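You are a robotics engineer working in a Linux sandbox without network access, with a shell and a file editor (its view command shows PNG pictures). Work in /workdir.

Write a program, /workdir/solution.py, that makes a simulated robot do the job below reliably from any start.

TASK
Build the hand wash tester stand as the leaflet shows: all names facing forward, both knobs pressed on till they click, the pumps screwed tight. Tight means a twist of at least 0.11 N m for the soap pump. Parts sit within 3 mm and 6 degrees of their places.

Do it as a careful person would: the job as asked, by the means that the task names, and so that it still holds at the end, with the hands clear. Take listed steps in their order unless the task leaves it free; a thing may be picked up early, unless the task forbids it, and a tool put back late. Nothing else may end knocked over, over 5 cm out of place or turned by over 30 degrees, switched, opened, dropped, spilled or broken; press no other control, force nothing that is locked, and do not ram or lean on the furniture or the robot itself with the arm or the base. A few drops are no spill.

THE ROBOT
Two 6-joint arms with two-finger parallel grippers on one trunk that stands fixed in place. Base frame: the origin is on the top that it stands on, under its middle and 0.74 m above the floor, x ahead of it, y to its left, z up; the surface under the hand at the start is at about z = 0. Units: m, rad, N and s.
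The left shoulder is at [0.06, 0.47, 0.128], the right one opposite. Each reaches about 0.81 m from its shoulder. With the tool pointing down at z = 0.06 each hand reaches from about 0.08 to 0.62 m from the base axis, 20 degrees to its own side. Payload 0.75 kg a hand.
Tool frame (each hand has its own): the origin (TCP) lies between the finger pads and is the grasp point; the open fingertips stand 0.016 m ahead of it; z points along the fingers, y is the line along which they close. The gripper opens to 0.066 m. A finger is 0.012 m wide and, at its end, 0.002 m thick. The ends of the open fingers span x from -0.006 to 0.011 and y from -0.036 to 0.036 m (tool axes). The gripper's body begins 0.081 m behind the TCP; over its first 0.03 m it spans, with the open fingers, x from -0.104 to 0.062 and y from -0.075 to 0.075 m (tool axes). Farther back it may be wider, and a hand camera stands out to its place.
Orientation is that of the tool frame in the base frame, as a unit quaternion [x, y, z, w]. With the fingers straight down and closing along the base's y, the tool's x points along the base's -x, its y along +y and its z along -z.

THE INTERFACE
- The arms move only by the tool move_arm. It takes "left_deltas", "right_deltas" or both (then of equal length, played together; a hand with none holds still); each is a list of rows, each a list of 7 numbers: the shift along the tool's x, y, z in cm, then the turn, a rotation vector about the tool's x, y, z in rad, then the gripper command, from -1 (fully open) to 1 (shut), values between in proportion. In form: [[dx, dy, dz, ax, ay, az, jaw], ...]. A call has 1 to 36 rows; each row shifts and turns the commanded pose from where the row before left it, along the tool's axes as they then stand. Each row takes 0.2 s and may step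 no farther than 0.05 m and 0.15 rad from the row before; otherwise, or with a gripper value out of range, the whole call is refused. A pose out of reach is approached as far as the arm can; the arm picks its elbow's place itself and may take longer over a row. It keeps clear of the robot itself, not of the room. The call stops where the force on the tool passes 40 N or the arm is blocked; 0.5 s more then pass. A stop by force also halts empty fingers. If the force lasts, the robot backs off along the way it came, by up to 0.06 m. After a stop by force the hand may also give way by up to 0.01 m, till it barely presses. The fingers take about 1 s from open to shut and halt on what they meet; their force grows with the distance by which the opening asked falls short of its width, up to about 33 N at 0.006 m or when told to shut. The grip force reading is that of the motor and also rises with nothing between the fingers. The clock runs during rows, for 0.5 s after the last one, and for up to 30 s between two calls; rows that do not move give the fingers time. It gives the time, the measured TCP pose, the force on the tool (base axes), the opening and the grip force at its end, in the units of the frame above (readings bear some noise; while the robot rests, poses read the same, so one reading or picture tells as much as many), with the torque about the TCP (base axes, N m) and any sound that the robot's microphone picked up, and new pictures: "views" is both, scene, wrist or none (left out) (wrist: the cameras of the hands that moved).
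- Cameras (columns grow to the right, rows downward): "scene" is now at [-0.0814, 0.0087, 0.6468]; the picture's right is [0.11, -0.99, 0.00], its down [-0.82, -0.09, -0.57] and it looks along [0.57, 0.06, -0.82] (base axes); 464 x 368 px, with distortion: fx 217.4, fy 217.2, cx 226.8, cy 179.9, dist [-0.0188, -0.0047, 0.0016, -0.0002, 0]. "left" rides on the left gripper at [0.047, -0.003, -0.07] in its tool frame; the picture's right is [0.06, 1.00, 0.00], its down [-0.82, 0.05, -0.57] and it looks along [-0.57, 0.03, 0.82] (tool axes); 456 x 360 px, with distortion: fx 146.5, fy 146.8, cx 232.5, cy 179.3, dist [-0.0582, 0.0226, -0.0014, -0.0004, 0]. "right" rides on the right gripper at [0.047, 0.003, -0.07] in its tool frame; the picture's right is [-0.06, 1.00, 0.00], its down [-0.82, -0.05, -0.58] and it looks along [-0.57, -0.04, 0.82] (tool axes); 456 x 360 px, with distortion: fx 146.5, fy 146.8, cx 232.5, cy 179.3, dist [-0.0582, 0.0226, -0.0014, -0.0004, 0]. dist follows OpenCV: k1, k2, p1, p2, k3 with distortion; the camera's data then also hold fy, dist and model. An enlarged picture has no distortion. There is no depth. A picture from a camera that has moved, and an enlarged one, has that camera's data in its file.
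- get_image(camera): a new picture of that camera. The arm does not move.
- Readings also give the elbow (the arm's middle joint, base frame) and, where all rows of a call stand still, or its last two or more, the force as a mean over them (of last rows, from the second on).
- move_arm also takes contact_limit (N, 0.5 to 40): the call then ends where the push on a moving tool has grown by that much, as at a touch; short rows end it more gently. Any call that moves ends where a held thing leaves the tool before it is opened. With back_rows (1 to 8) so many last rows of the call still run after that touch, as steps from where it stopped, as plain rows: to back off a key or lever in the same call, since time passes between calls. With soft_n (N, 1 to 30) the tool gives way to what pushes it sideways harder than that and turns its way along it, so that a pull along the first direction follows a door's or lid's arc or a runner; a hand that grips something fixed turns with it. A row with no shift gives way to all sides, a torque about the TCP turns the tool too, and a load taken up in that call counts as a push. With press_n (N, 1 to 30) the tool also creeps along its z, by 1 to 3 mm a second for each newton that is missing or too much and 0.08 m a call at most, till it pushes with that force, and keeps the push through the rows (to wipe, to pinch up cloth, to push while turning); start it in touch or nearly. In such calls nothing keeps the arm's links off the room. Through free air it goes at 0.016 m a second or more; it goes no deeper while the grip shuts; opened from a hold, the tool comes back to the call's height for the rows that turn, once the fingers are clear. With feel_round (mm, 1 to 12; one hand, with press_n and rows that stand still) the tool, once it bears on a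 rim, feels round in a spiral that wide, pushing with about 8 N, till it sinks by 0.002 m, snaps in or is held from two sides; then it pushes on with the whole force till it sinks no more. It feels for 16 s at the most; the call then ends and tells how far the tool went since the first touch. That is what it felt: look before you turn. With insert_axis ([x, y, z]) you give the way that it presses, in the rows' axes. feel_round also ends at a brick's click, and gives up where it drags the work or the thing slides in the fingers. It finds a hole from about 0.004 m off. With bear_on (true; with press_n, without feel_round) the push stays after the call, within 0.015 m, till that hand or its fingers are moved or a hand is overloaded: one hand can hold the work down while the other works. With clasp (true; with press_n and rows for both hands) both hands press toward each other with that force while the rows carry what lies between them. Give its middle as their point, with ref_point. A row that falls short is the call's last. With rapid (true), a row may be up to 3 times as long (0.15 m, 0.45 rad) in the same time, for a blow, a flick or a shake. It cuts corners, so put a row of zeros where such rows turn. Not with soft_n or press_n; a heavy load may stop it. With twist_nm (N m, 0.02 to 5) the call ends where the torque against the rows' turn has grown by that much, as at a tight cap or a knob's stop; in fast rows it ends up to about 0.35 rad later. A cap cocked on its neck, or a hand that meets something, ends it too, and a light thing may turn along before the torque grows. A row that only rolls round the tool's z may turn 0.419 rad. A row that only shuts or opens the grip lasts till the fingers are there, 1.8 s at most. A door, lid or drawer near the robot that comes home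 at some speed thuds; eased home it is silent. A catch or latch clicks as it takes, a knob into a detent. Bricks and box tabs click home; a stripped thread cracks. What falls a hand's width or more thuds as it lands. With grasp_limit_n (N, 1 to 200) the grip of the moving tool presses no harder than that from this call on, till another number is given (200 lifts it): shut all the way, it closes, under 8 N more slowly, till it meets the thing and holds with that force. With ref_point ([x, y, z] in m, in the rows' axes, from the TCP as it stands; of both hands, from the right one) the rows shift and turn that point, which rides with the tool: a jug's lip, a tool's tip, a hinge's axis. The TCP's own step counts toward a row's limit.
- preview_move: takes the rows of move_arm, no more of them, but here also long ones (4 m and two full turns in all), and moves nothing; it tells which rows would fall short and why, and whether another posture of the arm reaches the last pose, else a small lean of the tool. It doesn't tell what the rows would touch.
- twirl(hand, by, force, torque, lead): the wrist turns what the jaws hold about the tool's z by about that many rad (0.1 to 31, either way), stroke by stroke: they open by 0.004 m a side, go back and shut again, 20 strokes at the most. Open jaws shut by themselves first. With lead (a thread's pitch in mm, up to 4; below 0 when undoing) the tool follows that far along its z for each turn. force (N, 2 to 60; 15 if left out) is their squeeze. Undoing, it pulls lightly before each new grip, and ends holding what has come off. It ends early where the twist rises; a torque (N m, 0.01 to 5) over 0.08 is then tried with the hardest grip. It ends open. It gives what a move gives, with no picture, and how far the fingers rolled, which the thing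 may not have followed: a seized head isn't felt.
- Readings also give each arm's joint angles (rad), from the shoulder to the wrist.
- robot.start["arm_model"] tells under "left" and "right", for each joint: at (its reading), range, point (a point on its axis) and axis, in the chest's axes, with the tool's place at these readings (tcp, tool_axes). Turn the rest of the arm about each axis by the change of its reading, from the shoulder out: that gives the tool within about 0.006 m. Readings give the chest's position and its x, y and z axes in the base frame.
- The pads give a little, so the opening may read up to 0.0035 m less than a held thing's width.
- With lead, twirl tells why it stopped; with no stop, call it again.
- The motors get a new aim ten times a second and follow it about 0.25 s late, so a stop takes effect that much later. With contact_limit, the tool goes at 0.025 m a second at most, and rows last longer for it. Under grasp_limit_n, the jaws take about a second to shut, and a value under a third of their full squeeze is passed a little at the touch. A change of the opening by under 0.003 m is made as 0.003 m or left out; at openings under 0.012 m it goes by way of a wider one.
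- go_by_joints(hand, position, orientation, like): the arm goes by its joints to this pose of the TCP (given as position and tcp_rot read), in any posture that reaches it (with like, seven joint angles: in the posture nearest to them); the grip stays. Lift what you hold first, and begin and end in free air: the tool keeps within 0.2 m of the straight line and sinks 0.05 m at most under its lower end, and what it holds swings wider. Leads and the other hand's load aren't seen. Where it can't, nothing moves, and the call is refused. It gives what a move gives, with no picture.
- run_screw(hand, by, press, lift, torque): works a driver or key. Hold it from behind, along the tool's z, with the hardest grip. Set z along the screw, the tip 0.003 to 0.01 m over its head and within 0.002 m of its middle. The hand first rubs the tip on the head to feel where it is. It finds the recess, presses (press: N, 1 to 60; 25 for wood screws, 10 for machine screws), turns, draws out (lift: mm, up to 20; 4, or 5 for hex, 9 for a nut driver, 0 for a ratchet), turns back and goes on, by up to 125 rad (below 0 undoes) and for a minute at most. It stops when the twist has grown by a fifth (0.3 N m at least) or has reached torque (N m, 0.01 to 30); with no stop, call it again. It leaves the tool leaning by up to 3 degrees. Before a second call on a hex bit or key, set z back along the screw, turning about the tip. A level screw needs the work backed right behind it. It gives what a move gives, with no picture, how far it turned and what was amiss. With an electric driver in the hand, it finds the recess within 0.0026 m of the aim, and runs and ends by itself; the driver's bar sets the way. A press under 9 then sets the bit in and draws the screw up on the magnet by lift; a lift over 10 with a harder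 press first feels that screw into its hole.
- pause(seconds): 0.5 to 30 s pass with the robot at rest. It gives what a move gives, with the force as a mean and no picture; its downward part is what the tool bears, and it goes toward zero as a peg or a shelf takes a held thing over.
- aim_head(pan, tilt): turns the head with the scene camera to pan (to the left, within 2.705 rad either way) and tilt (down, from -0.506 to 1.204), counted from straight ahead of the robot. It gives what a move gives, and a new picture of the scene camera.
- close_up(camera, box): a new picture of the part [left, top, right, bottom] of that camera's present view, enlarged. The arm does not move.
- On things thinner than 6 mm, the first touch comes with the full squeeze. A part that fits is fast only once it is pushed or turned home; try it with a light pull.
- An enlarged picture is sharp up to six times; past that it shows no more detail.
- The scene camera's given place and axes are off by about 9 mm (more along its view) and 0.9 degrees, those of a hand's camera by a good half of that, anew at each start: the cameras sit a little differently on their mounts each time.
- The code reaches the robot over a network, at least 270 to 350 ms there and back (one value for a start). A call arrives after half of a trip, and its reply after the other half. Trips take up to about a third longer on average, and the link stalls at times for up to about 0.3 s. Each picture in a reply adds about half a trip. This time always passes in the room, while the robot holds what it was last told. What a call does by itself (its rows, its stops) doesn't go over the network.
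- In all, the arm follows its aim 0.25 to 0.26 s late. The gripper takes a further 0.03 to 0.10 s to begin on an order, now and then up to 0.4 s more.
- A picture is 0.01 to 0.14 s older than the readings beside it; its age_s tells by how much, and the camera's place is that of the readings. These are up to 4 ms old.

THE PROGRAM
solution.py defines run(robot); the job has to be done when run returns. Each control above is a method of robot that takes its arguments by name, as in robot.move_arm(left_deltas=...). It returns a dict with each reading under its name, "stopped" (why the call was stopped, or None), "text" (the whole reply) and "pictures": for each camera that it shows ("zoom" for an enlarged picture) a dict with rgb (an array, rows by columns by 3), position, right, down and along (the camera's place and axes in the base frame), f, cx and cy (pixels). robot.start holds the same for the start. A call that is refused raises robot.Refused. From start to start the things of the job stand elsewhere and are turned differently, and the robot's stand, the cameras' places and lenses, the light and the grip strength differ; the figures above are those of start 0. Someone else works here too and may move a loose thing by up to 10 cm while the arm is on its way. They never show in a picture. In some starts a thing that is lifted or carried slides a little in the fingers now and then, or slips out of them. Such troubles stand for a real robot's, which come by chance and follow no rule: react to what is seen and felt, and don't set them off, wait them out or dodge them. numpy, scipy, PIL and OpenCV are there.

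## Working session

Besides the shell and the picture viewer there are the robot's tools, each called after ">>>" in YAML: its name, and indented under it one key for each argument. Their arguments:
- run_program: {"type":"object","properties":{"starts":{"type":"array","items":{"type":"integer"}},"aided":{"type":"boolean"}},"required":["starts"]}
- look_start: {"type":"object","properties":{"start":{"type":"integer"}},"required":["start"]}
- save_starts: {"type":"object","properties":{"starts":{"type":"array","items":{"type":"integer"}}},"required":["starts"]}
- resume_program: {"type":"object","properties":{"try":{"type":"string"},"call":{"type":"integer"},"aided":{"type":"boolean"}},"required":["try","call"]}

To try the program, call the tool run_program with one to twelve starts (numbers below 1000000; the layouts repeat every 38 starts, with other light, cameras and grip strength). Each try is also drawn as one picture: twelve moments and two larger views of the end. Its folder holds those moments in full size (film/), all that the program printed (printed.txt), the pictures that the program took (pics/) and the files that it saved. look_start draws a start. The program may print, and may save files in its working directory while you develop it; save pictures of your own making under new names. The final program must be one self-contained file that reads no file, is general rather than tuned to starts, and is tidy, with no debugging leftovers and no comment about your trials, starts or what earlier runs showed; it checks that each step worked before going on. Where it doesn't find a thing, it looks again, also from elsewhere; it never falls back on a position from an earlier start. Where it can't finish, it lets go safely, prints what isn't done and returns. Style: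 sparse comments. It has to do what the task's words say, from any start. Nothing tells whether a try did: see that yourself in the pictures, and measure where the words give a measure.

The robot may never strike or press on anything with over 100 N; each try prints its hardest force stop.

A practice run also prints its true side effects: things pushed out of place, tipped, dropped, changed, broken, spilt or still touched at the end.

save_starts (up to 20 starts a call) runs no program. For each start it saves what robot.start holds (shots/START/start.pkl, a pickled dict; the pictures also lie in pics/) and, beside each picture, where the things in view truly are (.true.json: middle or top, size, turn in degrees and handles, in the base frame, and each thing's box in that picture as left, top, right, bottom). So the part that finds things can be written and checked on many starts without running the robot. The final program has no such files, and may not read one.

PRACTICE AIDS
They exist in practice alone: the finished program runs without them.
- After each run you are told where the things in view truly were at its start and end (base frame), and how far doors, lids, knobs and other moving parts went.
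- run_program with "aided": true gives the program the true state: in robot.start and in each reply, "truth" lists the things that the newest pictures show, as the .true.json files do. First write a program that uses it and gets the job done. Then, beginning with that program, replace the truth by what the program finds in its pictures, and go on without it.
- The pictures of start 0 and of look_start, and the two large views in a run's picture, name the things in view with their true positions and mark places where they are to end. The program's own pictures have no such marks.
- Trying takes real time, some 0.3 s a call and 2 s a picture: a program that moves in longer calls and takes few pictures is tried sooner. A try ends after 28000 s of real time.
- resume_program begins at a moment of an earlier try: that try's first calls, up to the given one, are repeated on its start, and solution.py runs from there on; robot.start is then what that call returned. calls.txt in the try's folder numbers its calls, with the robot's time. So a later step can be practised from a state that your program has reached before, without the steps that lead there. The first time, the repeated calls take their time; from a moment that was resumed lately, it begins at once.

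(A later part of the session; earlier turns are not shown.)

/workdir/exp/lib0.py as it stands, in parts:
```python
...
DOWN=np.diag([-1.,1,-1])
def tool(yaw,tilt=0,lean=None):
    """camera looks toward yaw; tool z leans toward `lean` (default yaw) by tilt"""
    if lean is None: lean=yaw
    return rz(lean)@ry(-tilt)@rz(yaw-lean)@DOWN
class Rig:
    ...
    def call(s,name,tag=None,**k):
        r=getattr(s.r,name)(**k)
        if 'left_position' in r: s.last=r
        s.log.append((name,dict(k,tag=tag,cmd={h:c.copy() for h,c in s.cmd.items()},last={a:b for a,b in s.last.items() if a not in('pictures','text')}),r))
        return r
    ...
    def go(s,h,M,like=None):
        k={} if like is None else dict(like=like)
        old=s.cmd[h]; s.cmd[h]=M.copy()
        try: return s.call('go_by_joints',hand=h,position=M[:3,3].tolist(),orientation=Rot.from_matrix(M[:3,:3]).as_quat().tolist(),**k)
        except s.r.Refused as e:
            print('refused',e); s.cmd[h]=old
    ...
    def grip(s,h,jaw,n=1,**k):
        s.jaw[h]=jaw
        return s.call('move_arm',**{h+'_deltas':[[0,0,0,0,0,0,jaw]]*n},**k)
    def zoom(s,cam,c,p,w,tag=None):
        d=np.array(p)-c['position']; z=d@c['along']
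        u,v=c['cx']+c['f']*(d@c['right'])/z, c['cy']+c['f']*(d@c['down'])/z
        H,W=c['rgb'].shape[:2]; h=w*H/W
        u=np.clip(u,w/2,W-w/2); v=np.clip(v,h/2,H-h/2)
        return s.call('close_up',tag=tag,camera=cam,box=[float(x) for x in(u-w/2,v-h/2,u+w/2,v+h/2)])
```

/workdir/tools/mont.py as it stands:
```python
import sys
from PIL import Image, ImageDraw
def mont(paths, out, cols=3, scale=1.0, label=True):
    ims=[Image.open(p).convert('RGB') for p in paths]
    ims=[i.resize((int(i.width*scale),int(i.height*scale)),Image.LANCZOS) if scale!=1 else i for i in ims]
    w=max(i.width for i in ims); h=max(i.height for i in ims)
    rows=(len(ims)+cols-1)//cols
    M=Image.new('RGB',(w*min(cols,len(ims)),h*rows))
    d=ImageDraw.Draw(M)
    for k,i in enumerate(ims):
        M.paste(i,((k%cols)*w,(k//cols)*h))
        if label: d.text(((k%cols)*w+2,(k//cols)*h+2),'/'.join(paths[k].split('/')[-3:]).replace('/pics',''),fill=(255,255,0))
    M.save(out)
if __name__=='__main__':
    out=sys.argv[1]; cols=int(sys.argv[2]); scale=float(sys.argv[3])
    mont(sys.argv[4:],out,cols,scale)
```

>>> run_program:
  starts: [1]
  aided: true

```text
start 1: the program ran to its end; ended at 130 s after 95 calls; force stops 0; side effects: none; picture: runs/004_start1/film.png
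truly, at the start (base frame, m): tester base middle [0.317, 0.016, 0.048], turned -87.0 degrees; pink tester bottle middle [0.466, 0.414, 0.047], turned -84.0 degrees; pink scent tile middle [0.052, 0.13, 0.015], turned 67.0 degrees; yellow tester bottle middle [0.203, 0.33, 0.047], turned -114.0 degrees; yellow scent tile middle [0.224, 0.246, 0.015], turned 79.0 degrees; green tester bottle middle [0.545, 0.322, 0.047], turned -157.0 degrees; green scent tile middle [0.087, 0.064, 0.015], turned -34.0 degrees; purple tester bottle middle [0.289, 0.235, 0.047], turned 165.0 degrees; purple scent tile middle [0.27, 0.401, 0.015], turned 68.0 degrees; locking bar middle [0.424, 0.015, 0.015], turned -88.0 degrees; soap pump middle [0.118, -0.04, 0.019], turned 124.0 degrees; soap pump middle [0.215, -0.311, 0.019], turned 134.0 degrees; soap pump middle [0.305, -0.273, 0.019], turned -57.0 degrees; soap pump middle [0.501, -0.339, 0.019], turned -29.0 degrees; locking knob middle [0.301, -0.37, 0.009], turned -61.0 degrees; locking knob middle [0.218, 0.012, 0.009], turned 152.0 degrees
truly, at the end (base frame, m): tester base middle [0.317, 0.016, 0.048], turned -87.0 degrees; pink tester bottle middle [0.466, 0.414, 0.047], turned -84.0 degrees; pink scent tile middle [0.052, 0.13, 0.015], turned 67.0 degrees; yellow tester bottle middle [0.203, 0.33, 0.047], turned -114.0 degrees; yellow scent tile middle [0.224, 0.246, 0.015], turned 79.0 degrees; green tester bottle middle [0.545, 0.322, 0.047], turned -157.0 degrees; green scent tile middle [0.087, 0.064, 0.015], turned -34.0 degrees; purple tester bottle middle [0.289, 0.235, 0.047], turned 165.0 degrees; purple scent tile middle [0.27, 0.401, 0.015], turned 68.0 degrees; locking bar middle [0.424, 0.015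, 0.015], turned -88.0 degrees; soap pump middle [0.118, -0.04, 0.019], turned 124.0 degrees; soap pump middle [0.215, -0.311, 0.019], turned 134.0 degrees; soap pump middle [0.305, -0.273, 0.019], turned -57.0 degrees; soap pump middle [0.501, -0.339, 0.019], turned -29.0 degrees; locking knob middle [0.301, -0.37, 0.009], turned -61.0 degrees; locking knob middle [0.218, 0.012, 0.009], turned 152.0 degrees
 0.4  4.7 -8.4] [1.04 0.47 0.07] [-2.5, 4.3, -0.5]
step2 1 t 37.1 meas [279.5 104.6 152.7] err [-0.5  4.6 -9.3] [1.2  0.52 0.07] [-2.1, 3.8, -1.5]
step2 1 t 38.2 meas [279.7 104.4 155.1] err [-0.3  4.4 -8.9] [1.25 0.62 0.07] [-1.7, 3.8, -1.5]
step2 1 t 39.2 meas [279.8 104.  156.8] err [-0.2  4.  -9.2] [1.2  0.52 0.07] [-1.8, 4.0, -1.0]
step2 1 t 40.3 meas [279.7 104.3 158.1] err [-0.3  4.3 -9.9] [1.41 0.67 0.07] [-1.2, 2.4, -1.2]
step2 1 t 41.3 meas [279.7 103.9 159.5] err [ -0.3   3.9 -10.5] [1.41 0.67 0.07] [-1.2, 2.7, -0.6]
step2 1 t 42.3 meas [279.8 103.9 161.4] err [ -0.2   3.9 -10.6] [1.41 0.67 0.07] [-1.2, 2.0, -1.2]
step2 -1 t 43.3 meas [280.1 103.4 161.6] err [ 0.1  3.4 -8.4] [1.25 0.62 0.07] [-1.0, 1.9, -1.0]
step2 -1 t 44.3 meas [280.5 102.3 161.6] err [ 0.5  2.3 -6.4] [1.04 0.47 0.07] [-0.7, 1.0, 1.0]
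step2 -1 t 45.4 meas [281.2 100.9 161.4] err [ 1.2  0.9 -4.6] [0.62 0.18 0.07] [-0.1, -0.9, 1.7]
step2 -1 t 46.4 meas [281.  101.1 158.7] err [ 1.   1.1 -5.3] [0.68 0.28 0.07] [0.2, -0.7, 1.9]
step2 -1 t 47.4 meas [280.7 101.7 156.4] err [ 0.7  1.7 -5.6] [0.68 0.28 0.07] [0.1, -1.3, 2.1]
step2 -1 t 48.5 meas [280.8 101.6 155.3] err [ 0.8  1.6 -4.7] [0.62 0.18 0.07] [0.6, -1.0, 1.5]
dz 0.05 t 50.0 meas [280.2 102.6 195.7] err [  0.2   2.6 -14.3] [1.77 0.86 0.07] [-0.7, 1.1, -2.2]
pause t 52.8 meas [280.  102.5 196.3] err [  0.    2.5 -13.7] [1.77 0.86 0.07] [-0.2, 0.0, -1.4]
pause t 55.6 meas [279.8 102.4 197. ] err [ -0.2   2.4 -13. ] [1.77 0.86 0.07] [1.5, -0.4, -0.7]
dz -0.05 t 57.0 meas [280.1 102.  155.6] err [ 0.1  2.  -4.4] [0.68 0.28 0.07] [0.1, -0.5, 2.1]
pause t 59.9 meas [279.9 101.8 154.5] err [-0.1  1.8 -5.5] [ 0.68  0.28 -0.09] [-0.4, 0.4, 1.1]
pause t 62.8 meas [279.7 102.  154.1] err [-0.3  2.  -5.9] [ 0.78  0.23 -0.09] [1.3, -0.9, 1.3]
dz 0.05 t 64.3 meas [279.7 102.3 195.2] err [ -0.3   2.3 -14.8] [1.77 0.86 0.07] [-0.9, 1.6, -1.3]
pause t 67.2 meas [279.5 102.2 196.2] err [ -0.5   2.2 -13.8] [1.67 0.91 0.07] [0.0, 1.5, -1.2]
pause t 70.0 meas [279.6 101.8 196.8] err [ -0.4   1.8 -13.2] [1.62 0.81 0.07] [-0.4, 1.7, -0.9]
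dz -0.05 t 71.4 meas [279.7 101.7 155.5] err [-0.3  1.7 -4.5] [0.78 0.23 0.07] [0.9, -0.6, 0.9]
pause t 74.3 meas [279.5 101.9 155.1] err [-0.5  1.9 -4.9] [0.78 0.23 0.07] [0.1, -0.6, 1.2]
pause t 77.2 meas [279.4 102.  154.7] err [-0.6  2.  -5.3] [ 0.78  0.23 -0.09] [0.9, 0.2, 0.5]
STOP stopped in row 3 (left hand): the arm was blocked (upper arm on something outside); the commanded pose is now the measured one
```

```bash
cd /workdir; head -30 runs/004_start1/printed.txt; python3 tools/mont.py view/a.png 4 1 $(ls runs/004_start1/pics/*.png | grep -v 000_)
```

```text
go t 3.3 meas [280.6 101.3 157. ] err [ 0.6  1.3 -3. ] [0.62 0.18 0.83] [0.2, 0.3, 1.2]
pause t 5.1 meas [280.5 101.4 156.5] err [ 0.5  1.4 -3.5] [0.78 0.23 0.83] [0.1, 0.4, 1.4]
pause t 6.9 meas [280.5 101.6 156.2] err [ 0.5  1.6 -3.8] [0.78 0.23 0.83] [0.6, -0.6, 1.7]
pause t 8.8 meas [280.4 101.7 155.8] err [ 0.4  1.7 -4.2] [0.83 0.33 0.83] [-1.2, -0.1, 1.2]
pause t 10.6 meas [280.2 101.6 155.4] err [ 0.2  1.6 -4.6] [0.83 0.33 0.68] [-0.1, -0.5, 0.7]
step0 1 t 11.7 meas [280.3 101.2 154.6] err [-1.7  1.2 -5.4] [0.83 0.33 0.42] [0.3, 0.1, 0.7]
step0 1 t 12.8 meas [280.6 101.1 153.4] err [-3.4  1.1 -6.6] [0.99 0.37 0.07] [-2.1, 1.7, -0.3]
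step0 1 t 13.8 meas [281.5 101.5 152.5] err [-4.5  1.5 -7.5] [1.14 0.42 0.07] [-2.9, 3.7, -1.1]
step0 1 t 15.0 meas [283.6 102.3 151.9] err [-4.4  2.3 -8.1] [1.2  0.52 0.07] [-2.7, 3.6, -0.9]
step0 1 t 16.0 meas [285.4 101.9 152. ] err [-4.6  1.9 -8. ] [1.14 0.42 0.07] [-2.0, 2.7, -0.7]
step0 1 t 17.1 meas [288.  101.8 152.1] err [-4.   1.8 -7.9] [1.14 0.42 0.07] [-2.9, 3.7, -1.0]
step0 -1 t 18.1 meas [288.2 101.6 152.2] err [-1.8  1.6 -7.8] [1.04 0.47 0.07] [-1.2, 0.8, 0.6]
step0 -1 t 19.1 meas [288.2 101.6 152.1] err [ 0.2  1.6 -7.9] [1.14 0.42 0.07] [1.0, -0.5, 0.2]
step0 -1 t 20.2 meas [288.2 101.6 152.1] err [ 2.2  1.6 -7.9] [1.14 0.42 0.07] [0.3, -1.9, 0.5]
step0 -1 t 21.3 meas [286.2 102.  150.2] err [ 2.2  2.  -9.8] [1.25 0.62 0.07] [2.5, -2.7, 0.5]
step0 -1 t 22.3 meas [284.9 101.4 149.9] err [  2.9   1.4 -10.1] [1.25 0.62 0.07] [2.1, -2.7, -0.1]
step0 -1 t 23.3 meas [282.5 101.5 147.4] err [  2.5   1.5 -12.6] [1.56 0.71 0.07] [2.6, -4.5, 1.5]
step1 1 t 24.4 meas [281.6 103.2 147.3] err [  1.6   1.2 -12.7] [1.62 0.81 0.07] [3.1, -4.9, -0.6]
step1 1 t 25.4 meas [280.7 104.8 146.9] err [  0.7   0.8 -13.1] [1.62 0.81 0.07] [3.5, -4.5, 1.4]
step1 1 t 26.4 meas [279.6 106.1 146.9] err [ -0.4   0.1 -13.1] [1.62 0.81 0.07] [2.3, -4.8, 0.9]
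step1 1 t 27.4 meas [278.9 107.4 146.8] err [ -1.1  -0.6 -13.2] [1.56 0.71 0.07] [2.2, -3.9, 0.4]
step1 1 t 28.4 meas [278.  109.  147.2] err [ -2.   -1.  -12.8] [1.56 0.71 0.07] [2.2, -3.9, -0.1]
step1 1 t 29.5 meas [277.6 111.5 146.7] err [ -2.4  -0.5 -13.3] [1.56 0.71 0.07] [2.2, -4.1, 0.6]
step1 -1 t 30.5 meas [277.6 111.9 146.8] err [ -2.4   1.9 -13.2] [1.62 0.81 0.07] [-0.4, 0.9, -1.9]
step1 -1 t 31.6 meas [277.6 111.6 147.5] err [ -2.4   3.6 -12.5] [1.56 0.71 0.07] [-0.9, 2.2, -1.1]
step1 -1 t 32.6 meas [278.6 110.3 149.7] err [ -1.4   4.3 -10.3] [1.25 0.62 0.07] [-1.6, 2.0, -1.5]
step1 -1 t 33.7 meas [279.7 108.7 152. ] err [-0.3  4.7 -8. ] [1.04 0.47 0.07] [-0.9, 3.8, -1.4]
step1 -1 t 34.7 meas [280.4 107.  152.4] err [ 0.4  5.  -7.6] [1.04 0.47 0.07] [-1.7, 4.0, -1.6]
step1 -1 t 35.9 meas [280.4 104.7 151.6] err [ 0.4  4.7 -8.4] [1.04 0.47 0.07] [-2.5, 4.3, -0.5]
step2 1 t 37.1 meas [279.5 104.6 152.7] err [-0.5  4.6 -9.3] [1.2  0.52 0.07] [-2.1, 3.8, -1.5]
```

View /workdir/view/a.png

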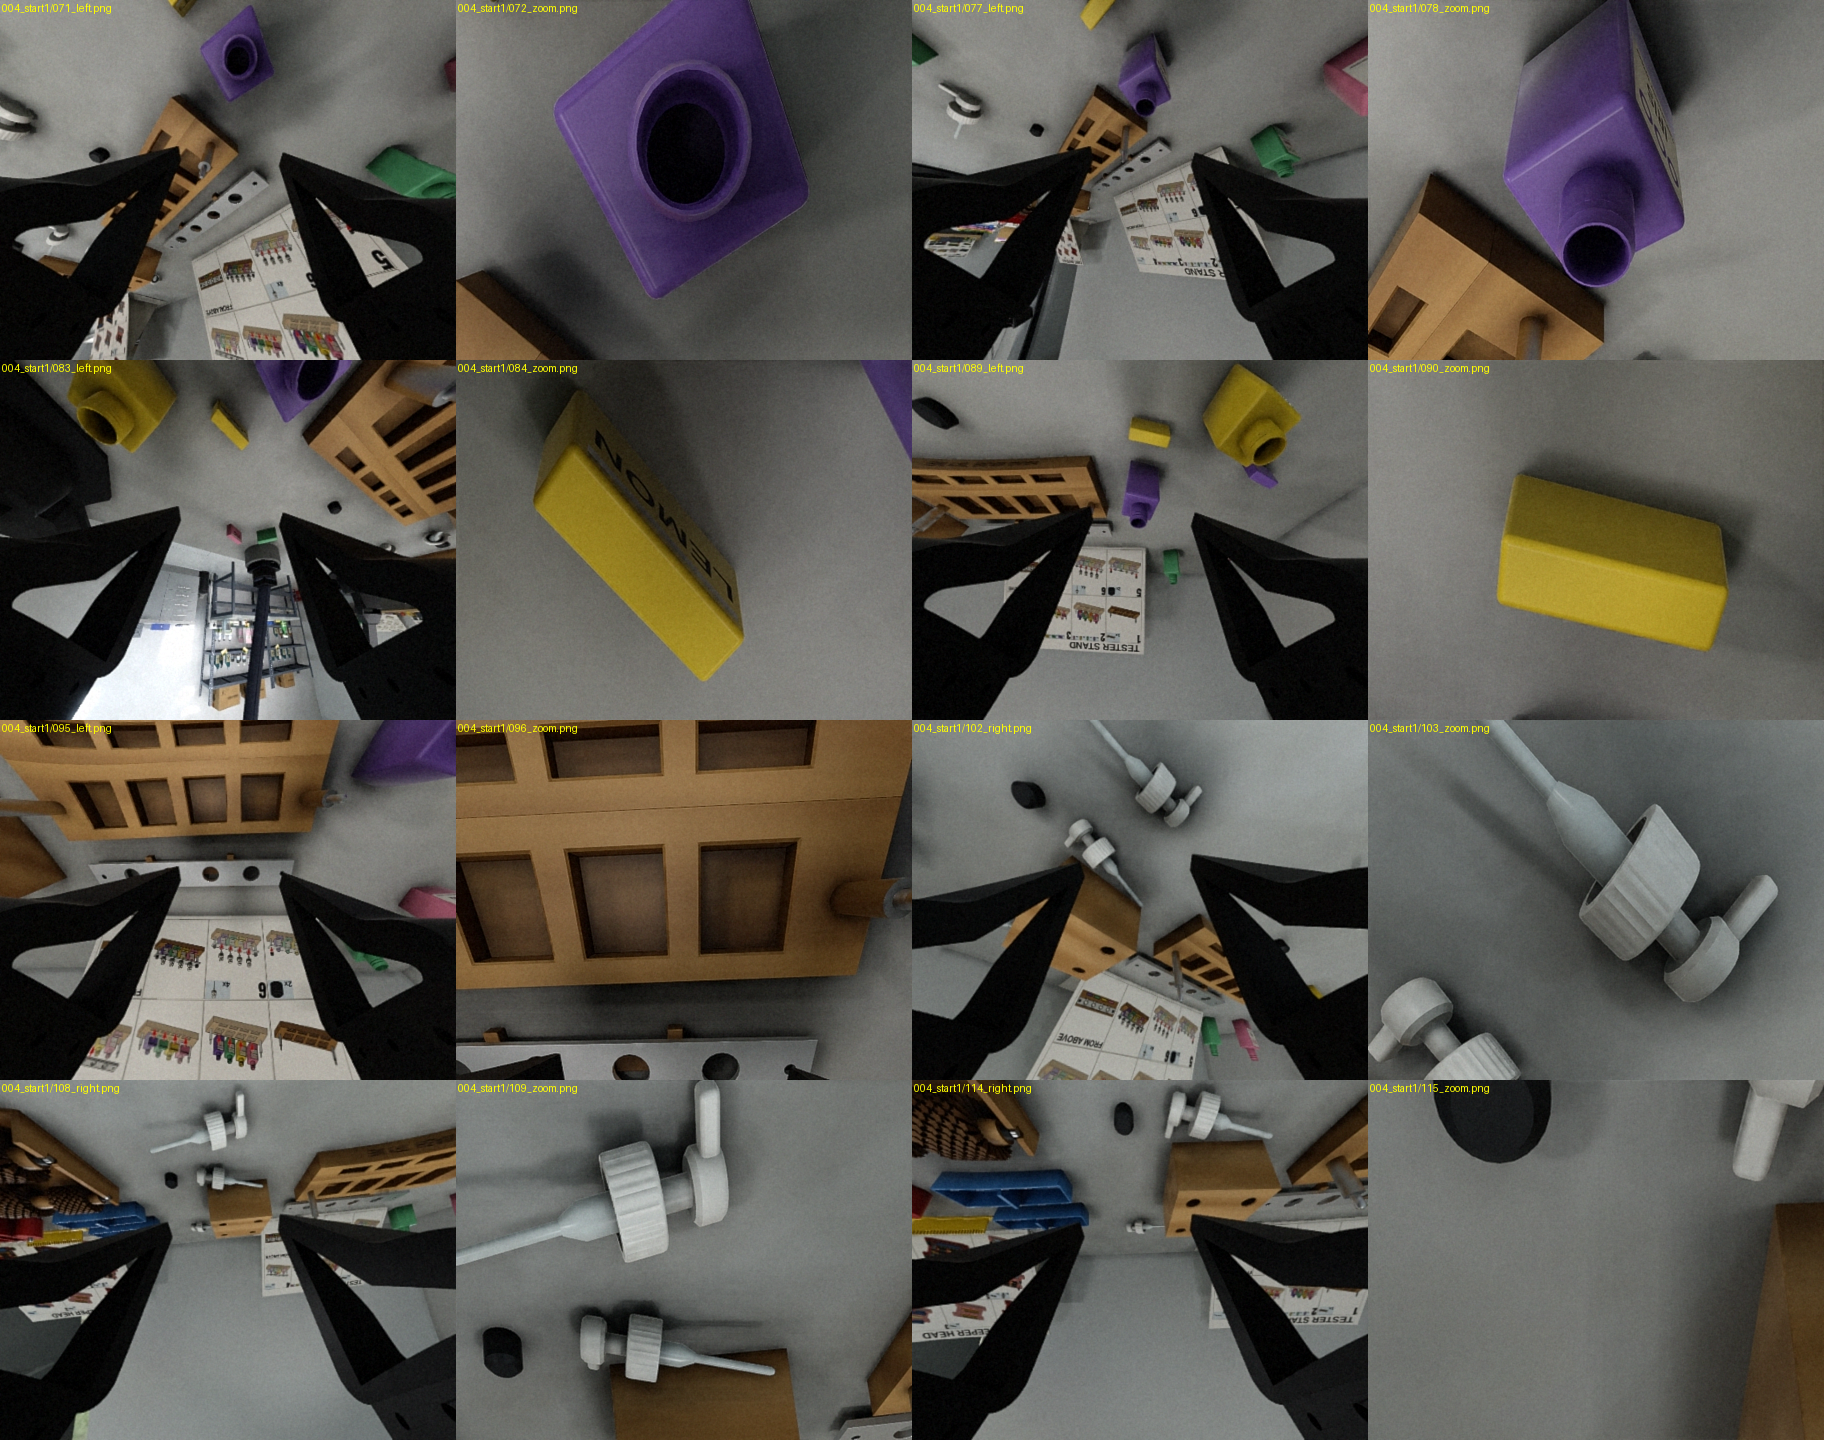

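View /workdir/runs/004_start1/film.png

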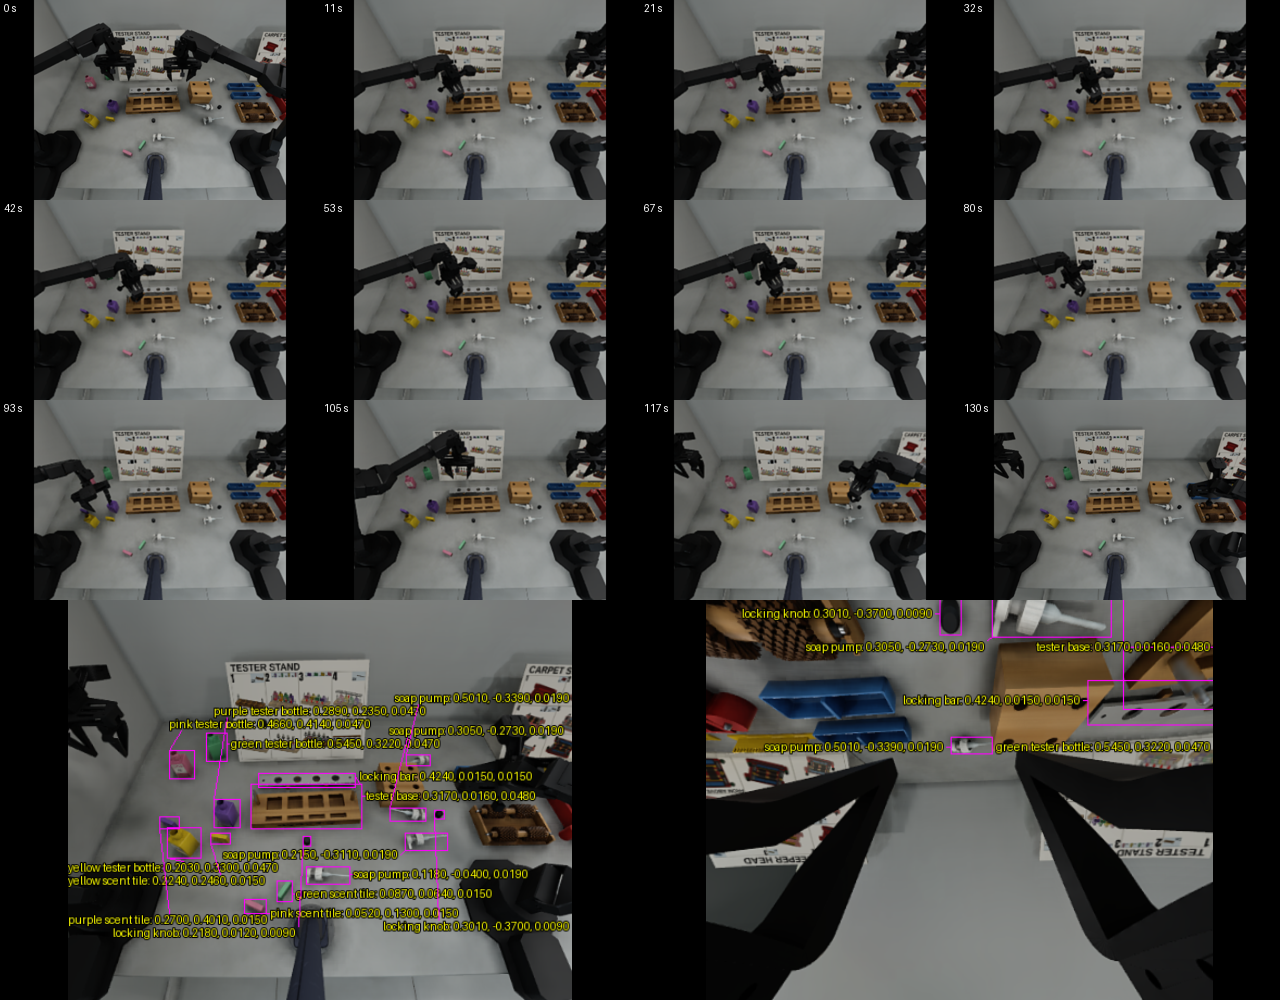

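```bash
cd /workdir; cat > tools/common.py <<'EOF'
import numpy as np, pickle, cv2, glob, sys
from scipy.spatial.transform import Rotation as Rot
from PIL import Image
np.set_printoptions(precision=4,suppress=True,linewidth=180)
def rx(a): return Rot.from_rotvec([a,0,0]).as_matrix()
def ry(a): return Rot.from_rotvec([0,a,0]).as_matrix()
def rz(a): return Rot.from_rotvec([0,0,a]).as_matrix()
def T(R,p):
    M=np.eye(4); M[:3,:3]=R; M[:3,3]=p; return M
def ap(M,P): return np.asarray(P)@M[:3,:3].T+M[:3,3]
def ex(v): return T(Rot.from_rotvec(v[3:6]).as_matrix(),v[:3])
def lg(M): return np.r_[M[:3,3],Rot.from_matrix(M[:3,:3]).as_rotvec()]
inv=np.linalg.inv
class Cam:
    def __init__(s,c):
        s.rgb=c['rgb']; s.f=c['f']; s.fy=c.get('fy',c['f']); s.cx=c['cx']; s.cy=c['cy']; s.dist=np.array(c.get('dist',[0]*5),float)
        R=np.array([c['right'],c['down'],c['along']]).T
        s.pose=T(Rot.from_matrix(R).as_matrix(),c['position'])
    def proj(s,P,pose=None):
        Q=ap(inv(s.pose if pose is None else pose),P); x=Q[...,0]/Q[...,2]; y=Q[...,1]/Q[...,2]
        k1,k2,p1,p2,k3=s.dist; r=x*x+y*y; k=1+k1*r+k2*r*r
        return np.stack([s.cx+s.f*(x*k+2*p1*x*y+p2*(r+2*x*x)),s.cy+s.fy*(y*k+p1*(r+2*y*y)+2*p2*x*y)],-1)
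def load(n):
    d=glob.glob(f'/workdir/runs/{n:03d}_*')[0]
    return pickle.load(open(d+'/log.pkl','rb'))
def ortho(cam,M,xr,yr,z,res=0.00025,pose=None):
    X,Y=np.meshgrid(np.arange(xr[0],xr[1],res),np.arange(yr[1],yr[0],-res))
    uv=cam.proj(ap(M,np.stack([X,Y,X*0+z],-1)),pose).astype(np.float32)
    return cv2.remap(cam.rgb,uv[...,0],uv[...,1],cv2.INTER_CUBIC)
def save(im,n='a'): Image.fromarray(np.ascontiguousarray(im)).save(f'/workdir/view/{n}.png')
def grid(ims,cols):
    h=max(i.shape[0] for i in ims); w=max(i.shape[1] for i in ims); rows=(len(ims)+cols-1)//cols
    M=np.zeros((rows*h,min(cols,len(ims))*w,3),np.uint8)
    for k,i in enumerate(ims): M[k//cols*h:k//cols*h+i.shape[0],k%cols*w:k%cols*w+i.shape[1]]=i
    return M
EOF
python3 - <<'EOF'
import sys; sys.path.insert(0,'tools')
from common import *
L=load(4)
for n,k,r in L:
    if r.get('stopped'): print(n,r['text'][:900])
pics=[(n,k,r) for n,k,r in L if n in('get_image','close_up') and k['tag']=='base']
print(pics[1][2].keys(), [t for t in pics[1][2]['truth']][:2])
c=Cam(pics[0][2]['pictures']['left'])
save(cv2.resize(c.rgb[:200,:380],None,fx=4,fy=4,interpolation=cv2.INTER_CUBIC))
EOF
```

```text
go_by_joints time_s: 84.8
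left_position: [0.2837, 0.2419, 0.2012]
left_tcp_rot: [0.38, 0.899, -0.088, 0.199]
left_contact_force: [-0.9, 0.5, -2.7]
left_torque: [-0.02, -0.06, 0.07]
left_grip_width: 0.0661
left_gripper_force: 0.1
left_joint angles: [0.789, -0.4, 0.0, 2.122, 0.012, 0.981, -0.016]
left_elbow: [0.016, 0.514, 0.428]
right_position: [0.2995, -0.4192, 0.2756]
right_tcp_rot: [0.001, 1.0, -0.001, -0.008]
right_contact_force: [-0.6, -0.3, 0.4]
right_torque: [-0.02, -0.01, 0.0]
right_grip_width: 0.0661
right_gripper_force: 0.1
right_joint angles: [0.208, -0.356, 0.0, 1.775, 0.002, 1.738, 0.209]
right_elbow: [0.0119, -0.4801, 0.43]
the left upper arm leant on something, up to 100 N
chest position: [-0.0, 0.0001, 0.128]
chest axes: [[1.0, 0.0001, 0.0], [-0.0001, 1.0, 0.0], [0.0, 0.0, 1.0]]
head pan, tilt: [-0.002, 0.963]
hardest press of base, trunk or arm so far: 99 N
stops so far: 1
stopped (le
move_arm time_s: 86.5
left_position: [0.2789, 0.2491, 0.1736]
left_tcp_rot: [0.381, 0.901, -0.081, 0.193]
left_contact_force: [-1.4, 0.1, -0.5]
left_mean force: [5.4, -4.69, -0.26]
left_torque: [-0.03, -0.03, 0.01]
left_grip_width: 0.0661
left_gripper_force: 0.0
left_joint angles: [0.789, -0.4, 0.0, 2.211, 0.003, 0.909, -0.014]
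left_elbow: [0.016, 0.514, 0.428]
right_position: [0.2995, -0.4193, 0.2756]
right_tcp_rot: [0.001, 1.0, -0.001, -0.008]
right_contact_force: [-0.1, 0.0, -0.1]
right_mean force: [0.3, 0.21, -0.07]
right_torque: [-0.03, -0.02, 0.01]
right_grip_width: 0.0661
right_gripper_force: 0.2
right_joint angles: [0.208, -0.356, 0.0, 1.775, 0.002, 1.738, 0.209]
right_elbow: [0.0119, -0.4801, 0.43]
left joints allow a turn about the tool's z of: [2.967, -2.967]
the left upper arm leant on something, up to 44 N
chest position: [-0.0, 0.0001, 0.128]
chest axes: [[1.0, 0.0, 0.0], [0.0, 1.0,
dict_keys(['stopped', 'text', '2.20 times; it has an f, cx and cy of its own', 'truth', 'pictures']) [{'name': 'tester base', 'centre': [0.317, 0.016, 0.048], 'size': [0.304, 0.1, 0.097], 'yaw': -87.0, 'tilt': 0, 'foot_top_z': [0.0, 0.097]}, {'name': 'pink tester bottle', 'centre': [0.466, 0.414, 0.047], 'size': [0.042, 0.042, 0.094], 'yaw': -84.0, 'tilt': 0, 'foot_top_z': [0.0, 0.094]}]
```

View /workdir/view/a.png

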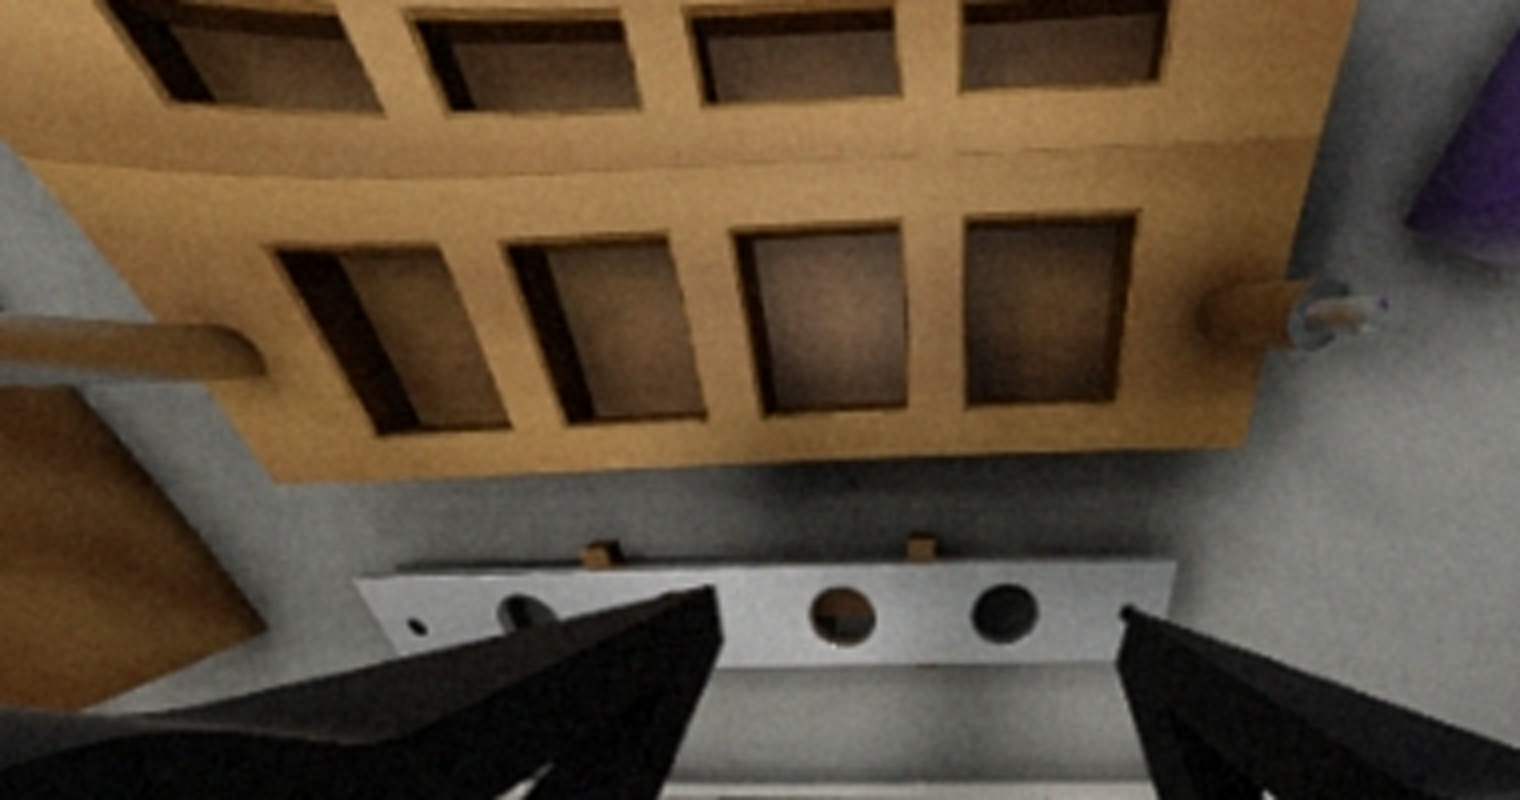

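```bash
cd /workdir; python3 - <<'EOF'
import sys; sys.path.insert(0,'tools')
from common import *
ims=[]
for i in range(20):
    s=pickle.load(open(f'shots/{i}/start.pkl','rb'))
    c=Cam(s['pictures']['scene'])
    M=T(rz(-np.pi/2),[0,0,0]); res=0.0036
    im=ortho(c,M,(-0.85,0.85),(-0.25,0.95),0,res).astype(float)
    im=np.clip(im/np.median(im[100:250,100:370].reshape(-1,3),0)*140,0,255).astype(np.uint8)
    for y in (0.5,0.6,0.7,-0.5):
        u=int((0.85-y)/res); im[::4,u]=(255,0,0)
    for x in (0.5,0.7):
        v=int((0.95-x)/res); im[v,::4]=(255,0,0)
    cv2.putText(im,str(i),(4,20),0,0.7,(255,255,0),2)
    ims.append(im)
save(grid(ims,4))
EOF
```

```text
(no output)
```

View /workdir/view/a.png

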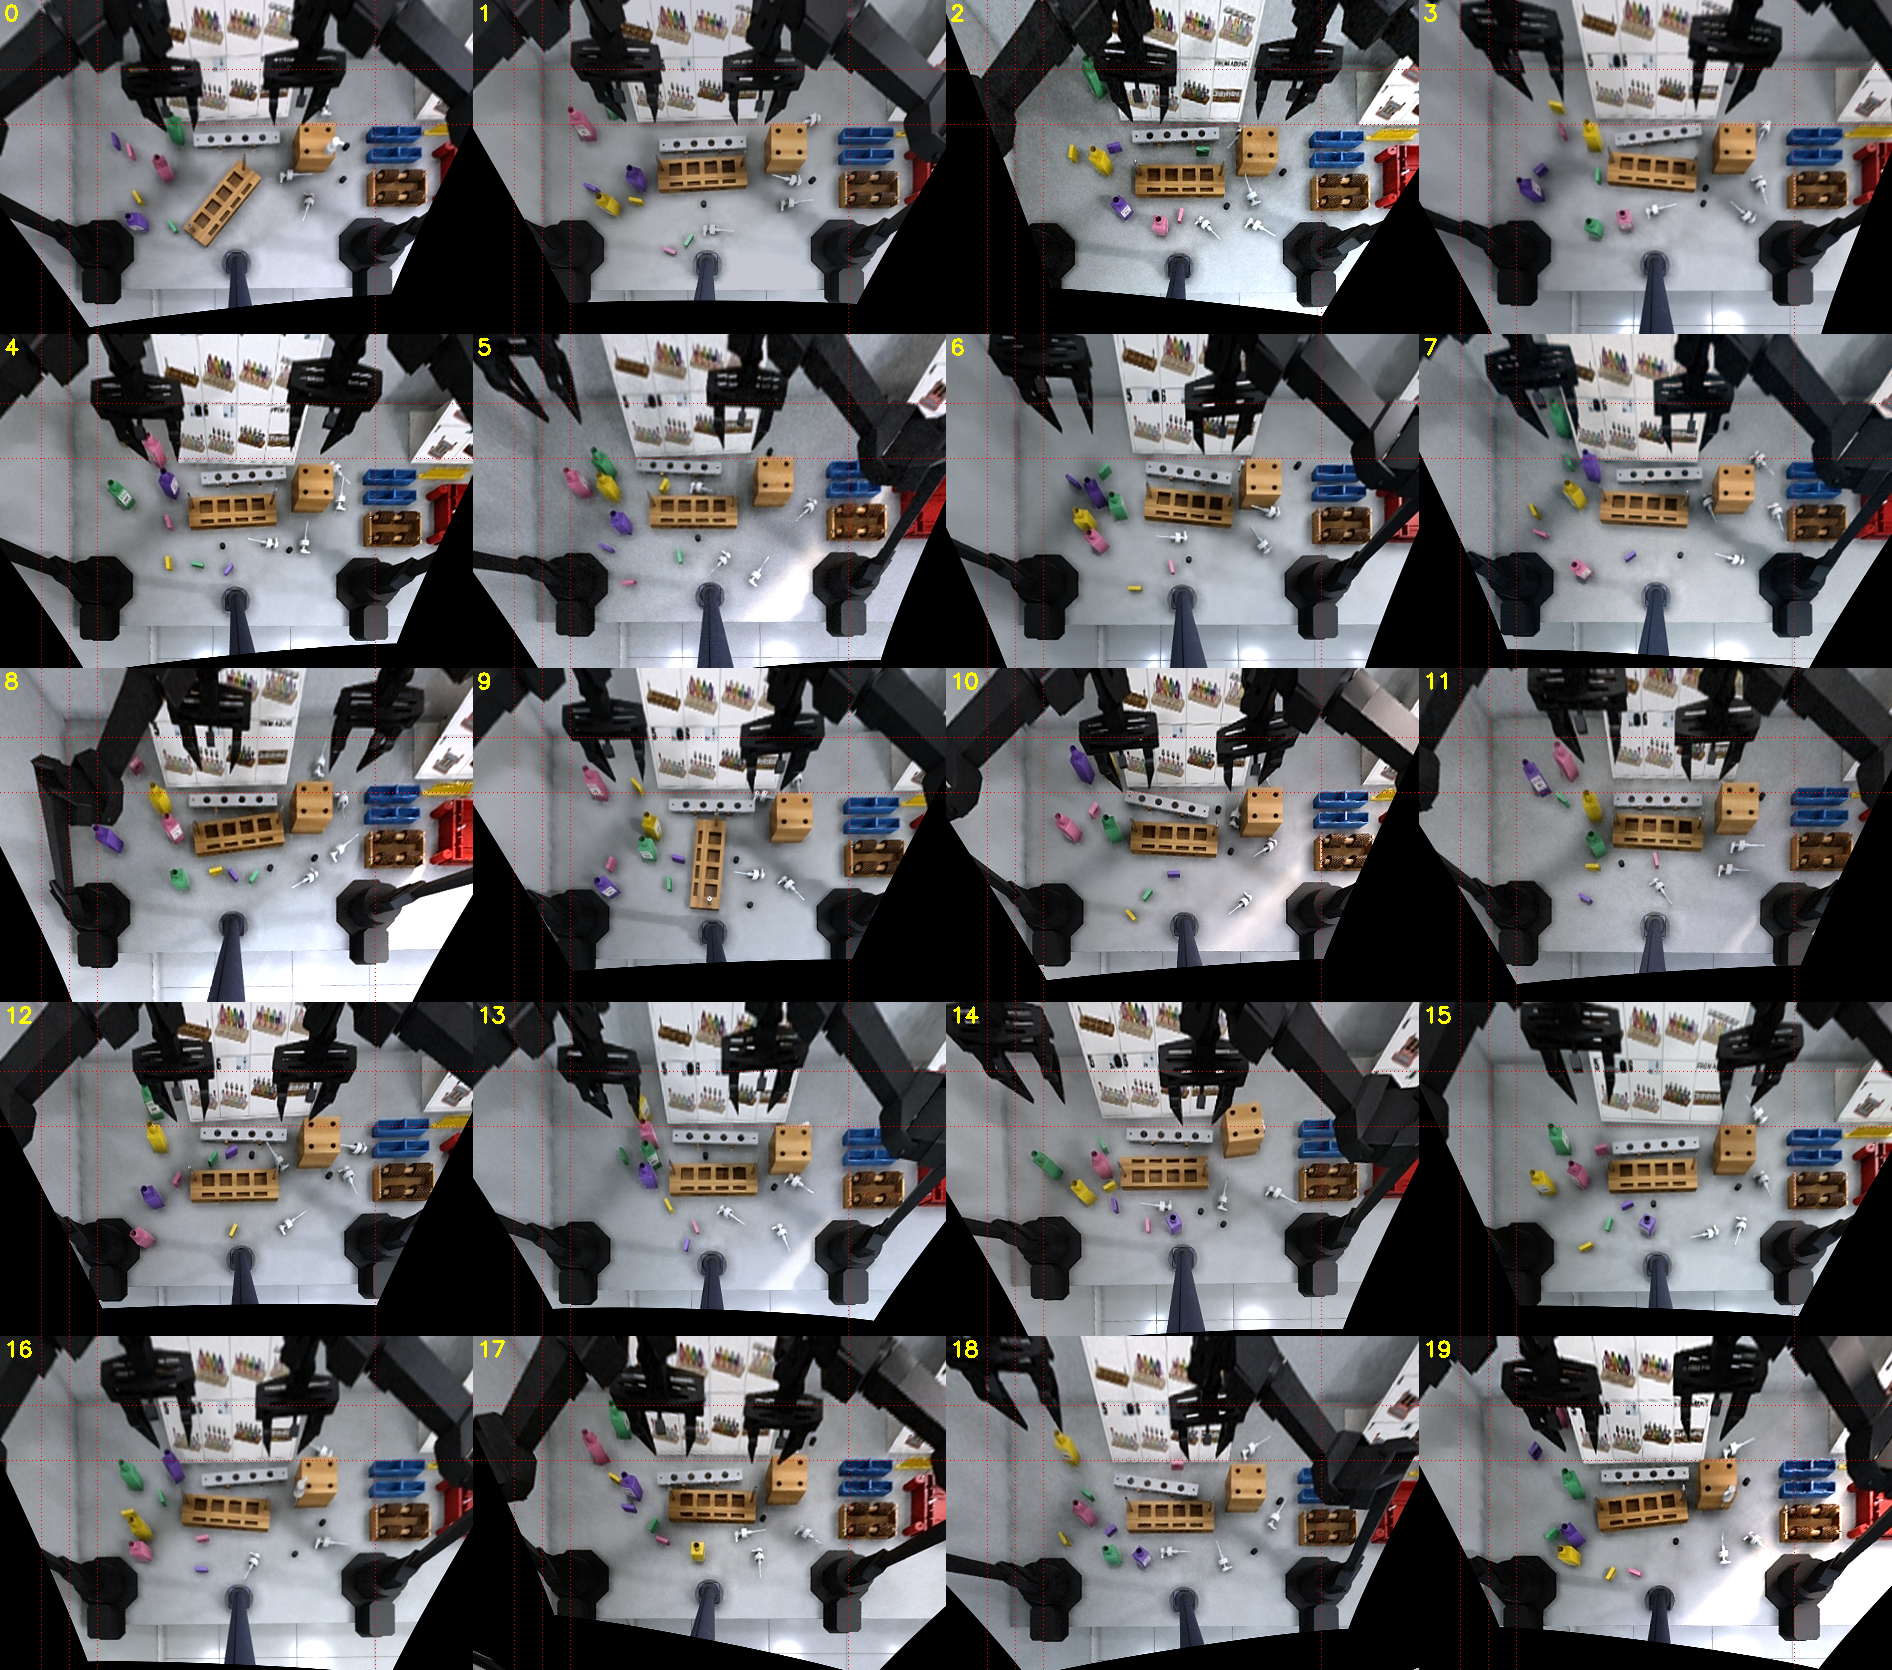

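```bash
cd /workdir
cat >> exp/lib0.py <<'EOF'
SIDE={'left':-1,'right':1}
def fk(h,q):
    s=SIDE[h]; S=np.array([0.06,-s*0.47,0.128]); A=rz(s*q[0])@ry(q[1]); B=A@ry(q[2])
    W=S+A@[0.06,0,0.3]+B@[0,0,0.3]; R=B@rz(s*q[3])@ry(q[4])@rz(s*q[5])
    return T(R,W+R[:,2]*0.1998)
def ik(h,M):
    s=SIDE[h]; d=M[:3,3]-0.1998*M[:3,2]-[0.06,-s*0.47,0.128]
    psi=np.arctan2(d[1],d[0]); r=np.hypot(*d[:2]); D=np.linalg.norm(d); a=np.hypot(.3,.06); o=np.arctan2(.06,.3)
    if D>0.6: return None
    up=np.arctan2(r,d[2])-np.arccos((a*a+D*D-.09)/(2*a*D)); el=np.pi-np.arccos((a*a+.09-D*D)/(2*a*.3))
    N=(rz(psi)@ry(up+el)).T@M[:3,:3]
    return np.array([s*psi,up-o,el+o,s*np.arctan2(N[1,2],N[0,2]),np.arccos(N[2,2]),s*np.arctan2(N[2,1],-N[2,0])])
def okq(h,q):
    return q is not None and q[1]>-0.15 and 0.35<q[4]<2.1 and abs(q[3])<2 and abs(q[5])<2.9
def q7(q): return [float(v) for v in (q[0],q[1],0,*q[2:])]
EOF
python3 - <<'EOF'
import sys; sys.path.insert(0,'tools'); sys.path.insert(0,'exp')
from common import *
from lib0 import *
E=[]
for n,k,r in load(4):
    if 'left_position' in r:
        for h in SIDE:
            q=np.delete(r[h+'_joint angles'],2); M=T(Rot.from_quat(r[h+'_tcp_rot']).as_matrix(),r[h+'_position'])
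            E.append(np.r_[lg(inv(M)@fk(h,q)),ik(h,M)-q])
E=np.array(E); print(E.mean(0),E.std(0),abs(E).max(0),sep='\n')
EOF
cat > exp/e2.py <<'EOF'
import time
def run(robot):
    g=Rig(robot); rng=np.random.default_rng(0); t0=time.time()
    tr={}
    for t in robot.start['truth']: tr.setdefault(t['name'],[]).append(t)
    B=np.array(tr['tester base'][0]['centre']); B[2]=0.02
    park={h:T(DOWN,[0.36,-SIDE[h]*0.42,0.28]) for h in SIDE}
    for h in SIDE: g.go(h,park[h],q7(ik(h,park[h])))
    c=g.call('aim_head',pan=0,tilt=1.0,tag='scene')['pictures']['scene']
    g.zoom('scene',c,B,130,'base')
    g.zoom('scene',c,tr['locking bar'][0]['centre'],100,'bar')
    for h in SIDE:
        for jaw in (-1,0,1):
            g.grip(h,jaw,n=2); g.call('get_image',camera=h,tag='fingers')
        g.grip(h,-1)
        if h=='right':
            p=np.array([0.25,-0.1,0.22]); v=p-c['position']; v/=np.linalg.norm(v)
            y=np.cross([0,0,1],v); y/=np.linalg.norm(y); z=np.cross(-v,y)
            z=np.array([0,1.,0]); z-=v*(v@z); z/=np.linalg.norm(z)
            for x in (-v,np.cross(v,z)):
                M=T(np.array([x,np.cross(z,x),z]).T,p+z*0.08); q=ik(h,M); print(q)
                if g.go(h,M,q7(q)): 
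                    g.call('pause',seconds=1); g.zoom('scene',c,p,130,'gripper')
        n=0
        while n<22:
            M=T(tool(rng.uniform(-3.14,3.14),rng.choice([0,rng.uniform(0,1.1)]),rng.uniform(-3.14,3.14)),[0,0,0])
            M[:3,3]=B+rng.normal(0,0.03,3)*[1,1,0]-M[:3,:3]@(np.array([0.047,0,-0.07])+np.array([0.0,0,1])*rng.uniform(0.2,0.35))
            q=ik(h,M)
            if not okq(h,q) or M[2,3]<0.2 or M[0,3]>0.38: continue
            n+=1
            r=g.go(h,M,q7(q))
            if r is None: continue
            if r['stopped']: print(r['stopped'])
            g.call('pause',seconds=0.5)
            g.call('get_image',camera=h,tag='cal')
        g.go(h,park[h],q7(ik(h,park[h])))
    g.save(); print(time.time()-t0)
EOF
cat exp/lib0.py exp/e2.py > solution.py
```

```text
[-0.0003  0.0001  0.0001 -0.0003  0.0009 -0.0005 -0.0001 -0.0017  0.0017 -0.0003 -0.0007  0.0008]
[0.0002 0.0003 0.0003 0.0007 0.0011 0.0014 0.0007 0.0008 0.0009 0.0008 0.0011 0.0012]
[0.001  0.0007 0.0012 0.003  0.0037 0.0033 0.0027 0.0049 0.0045 0.0033 0.0045 0.0042]
```

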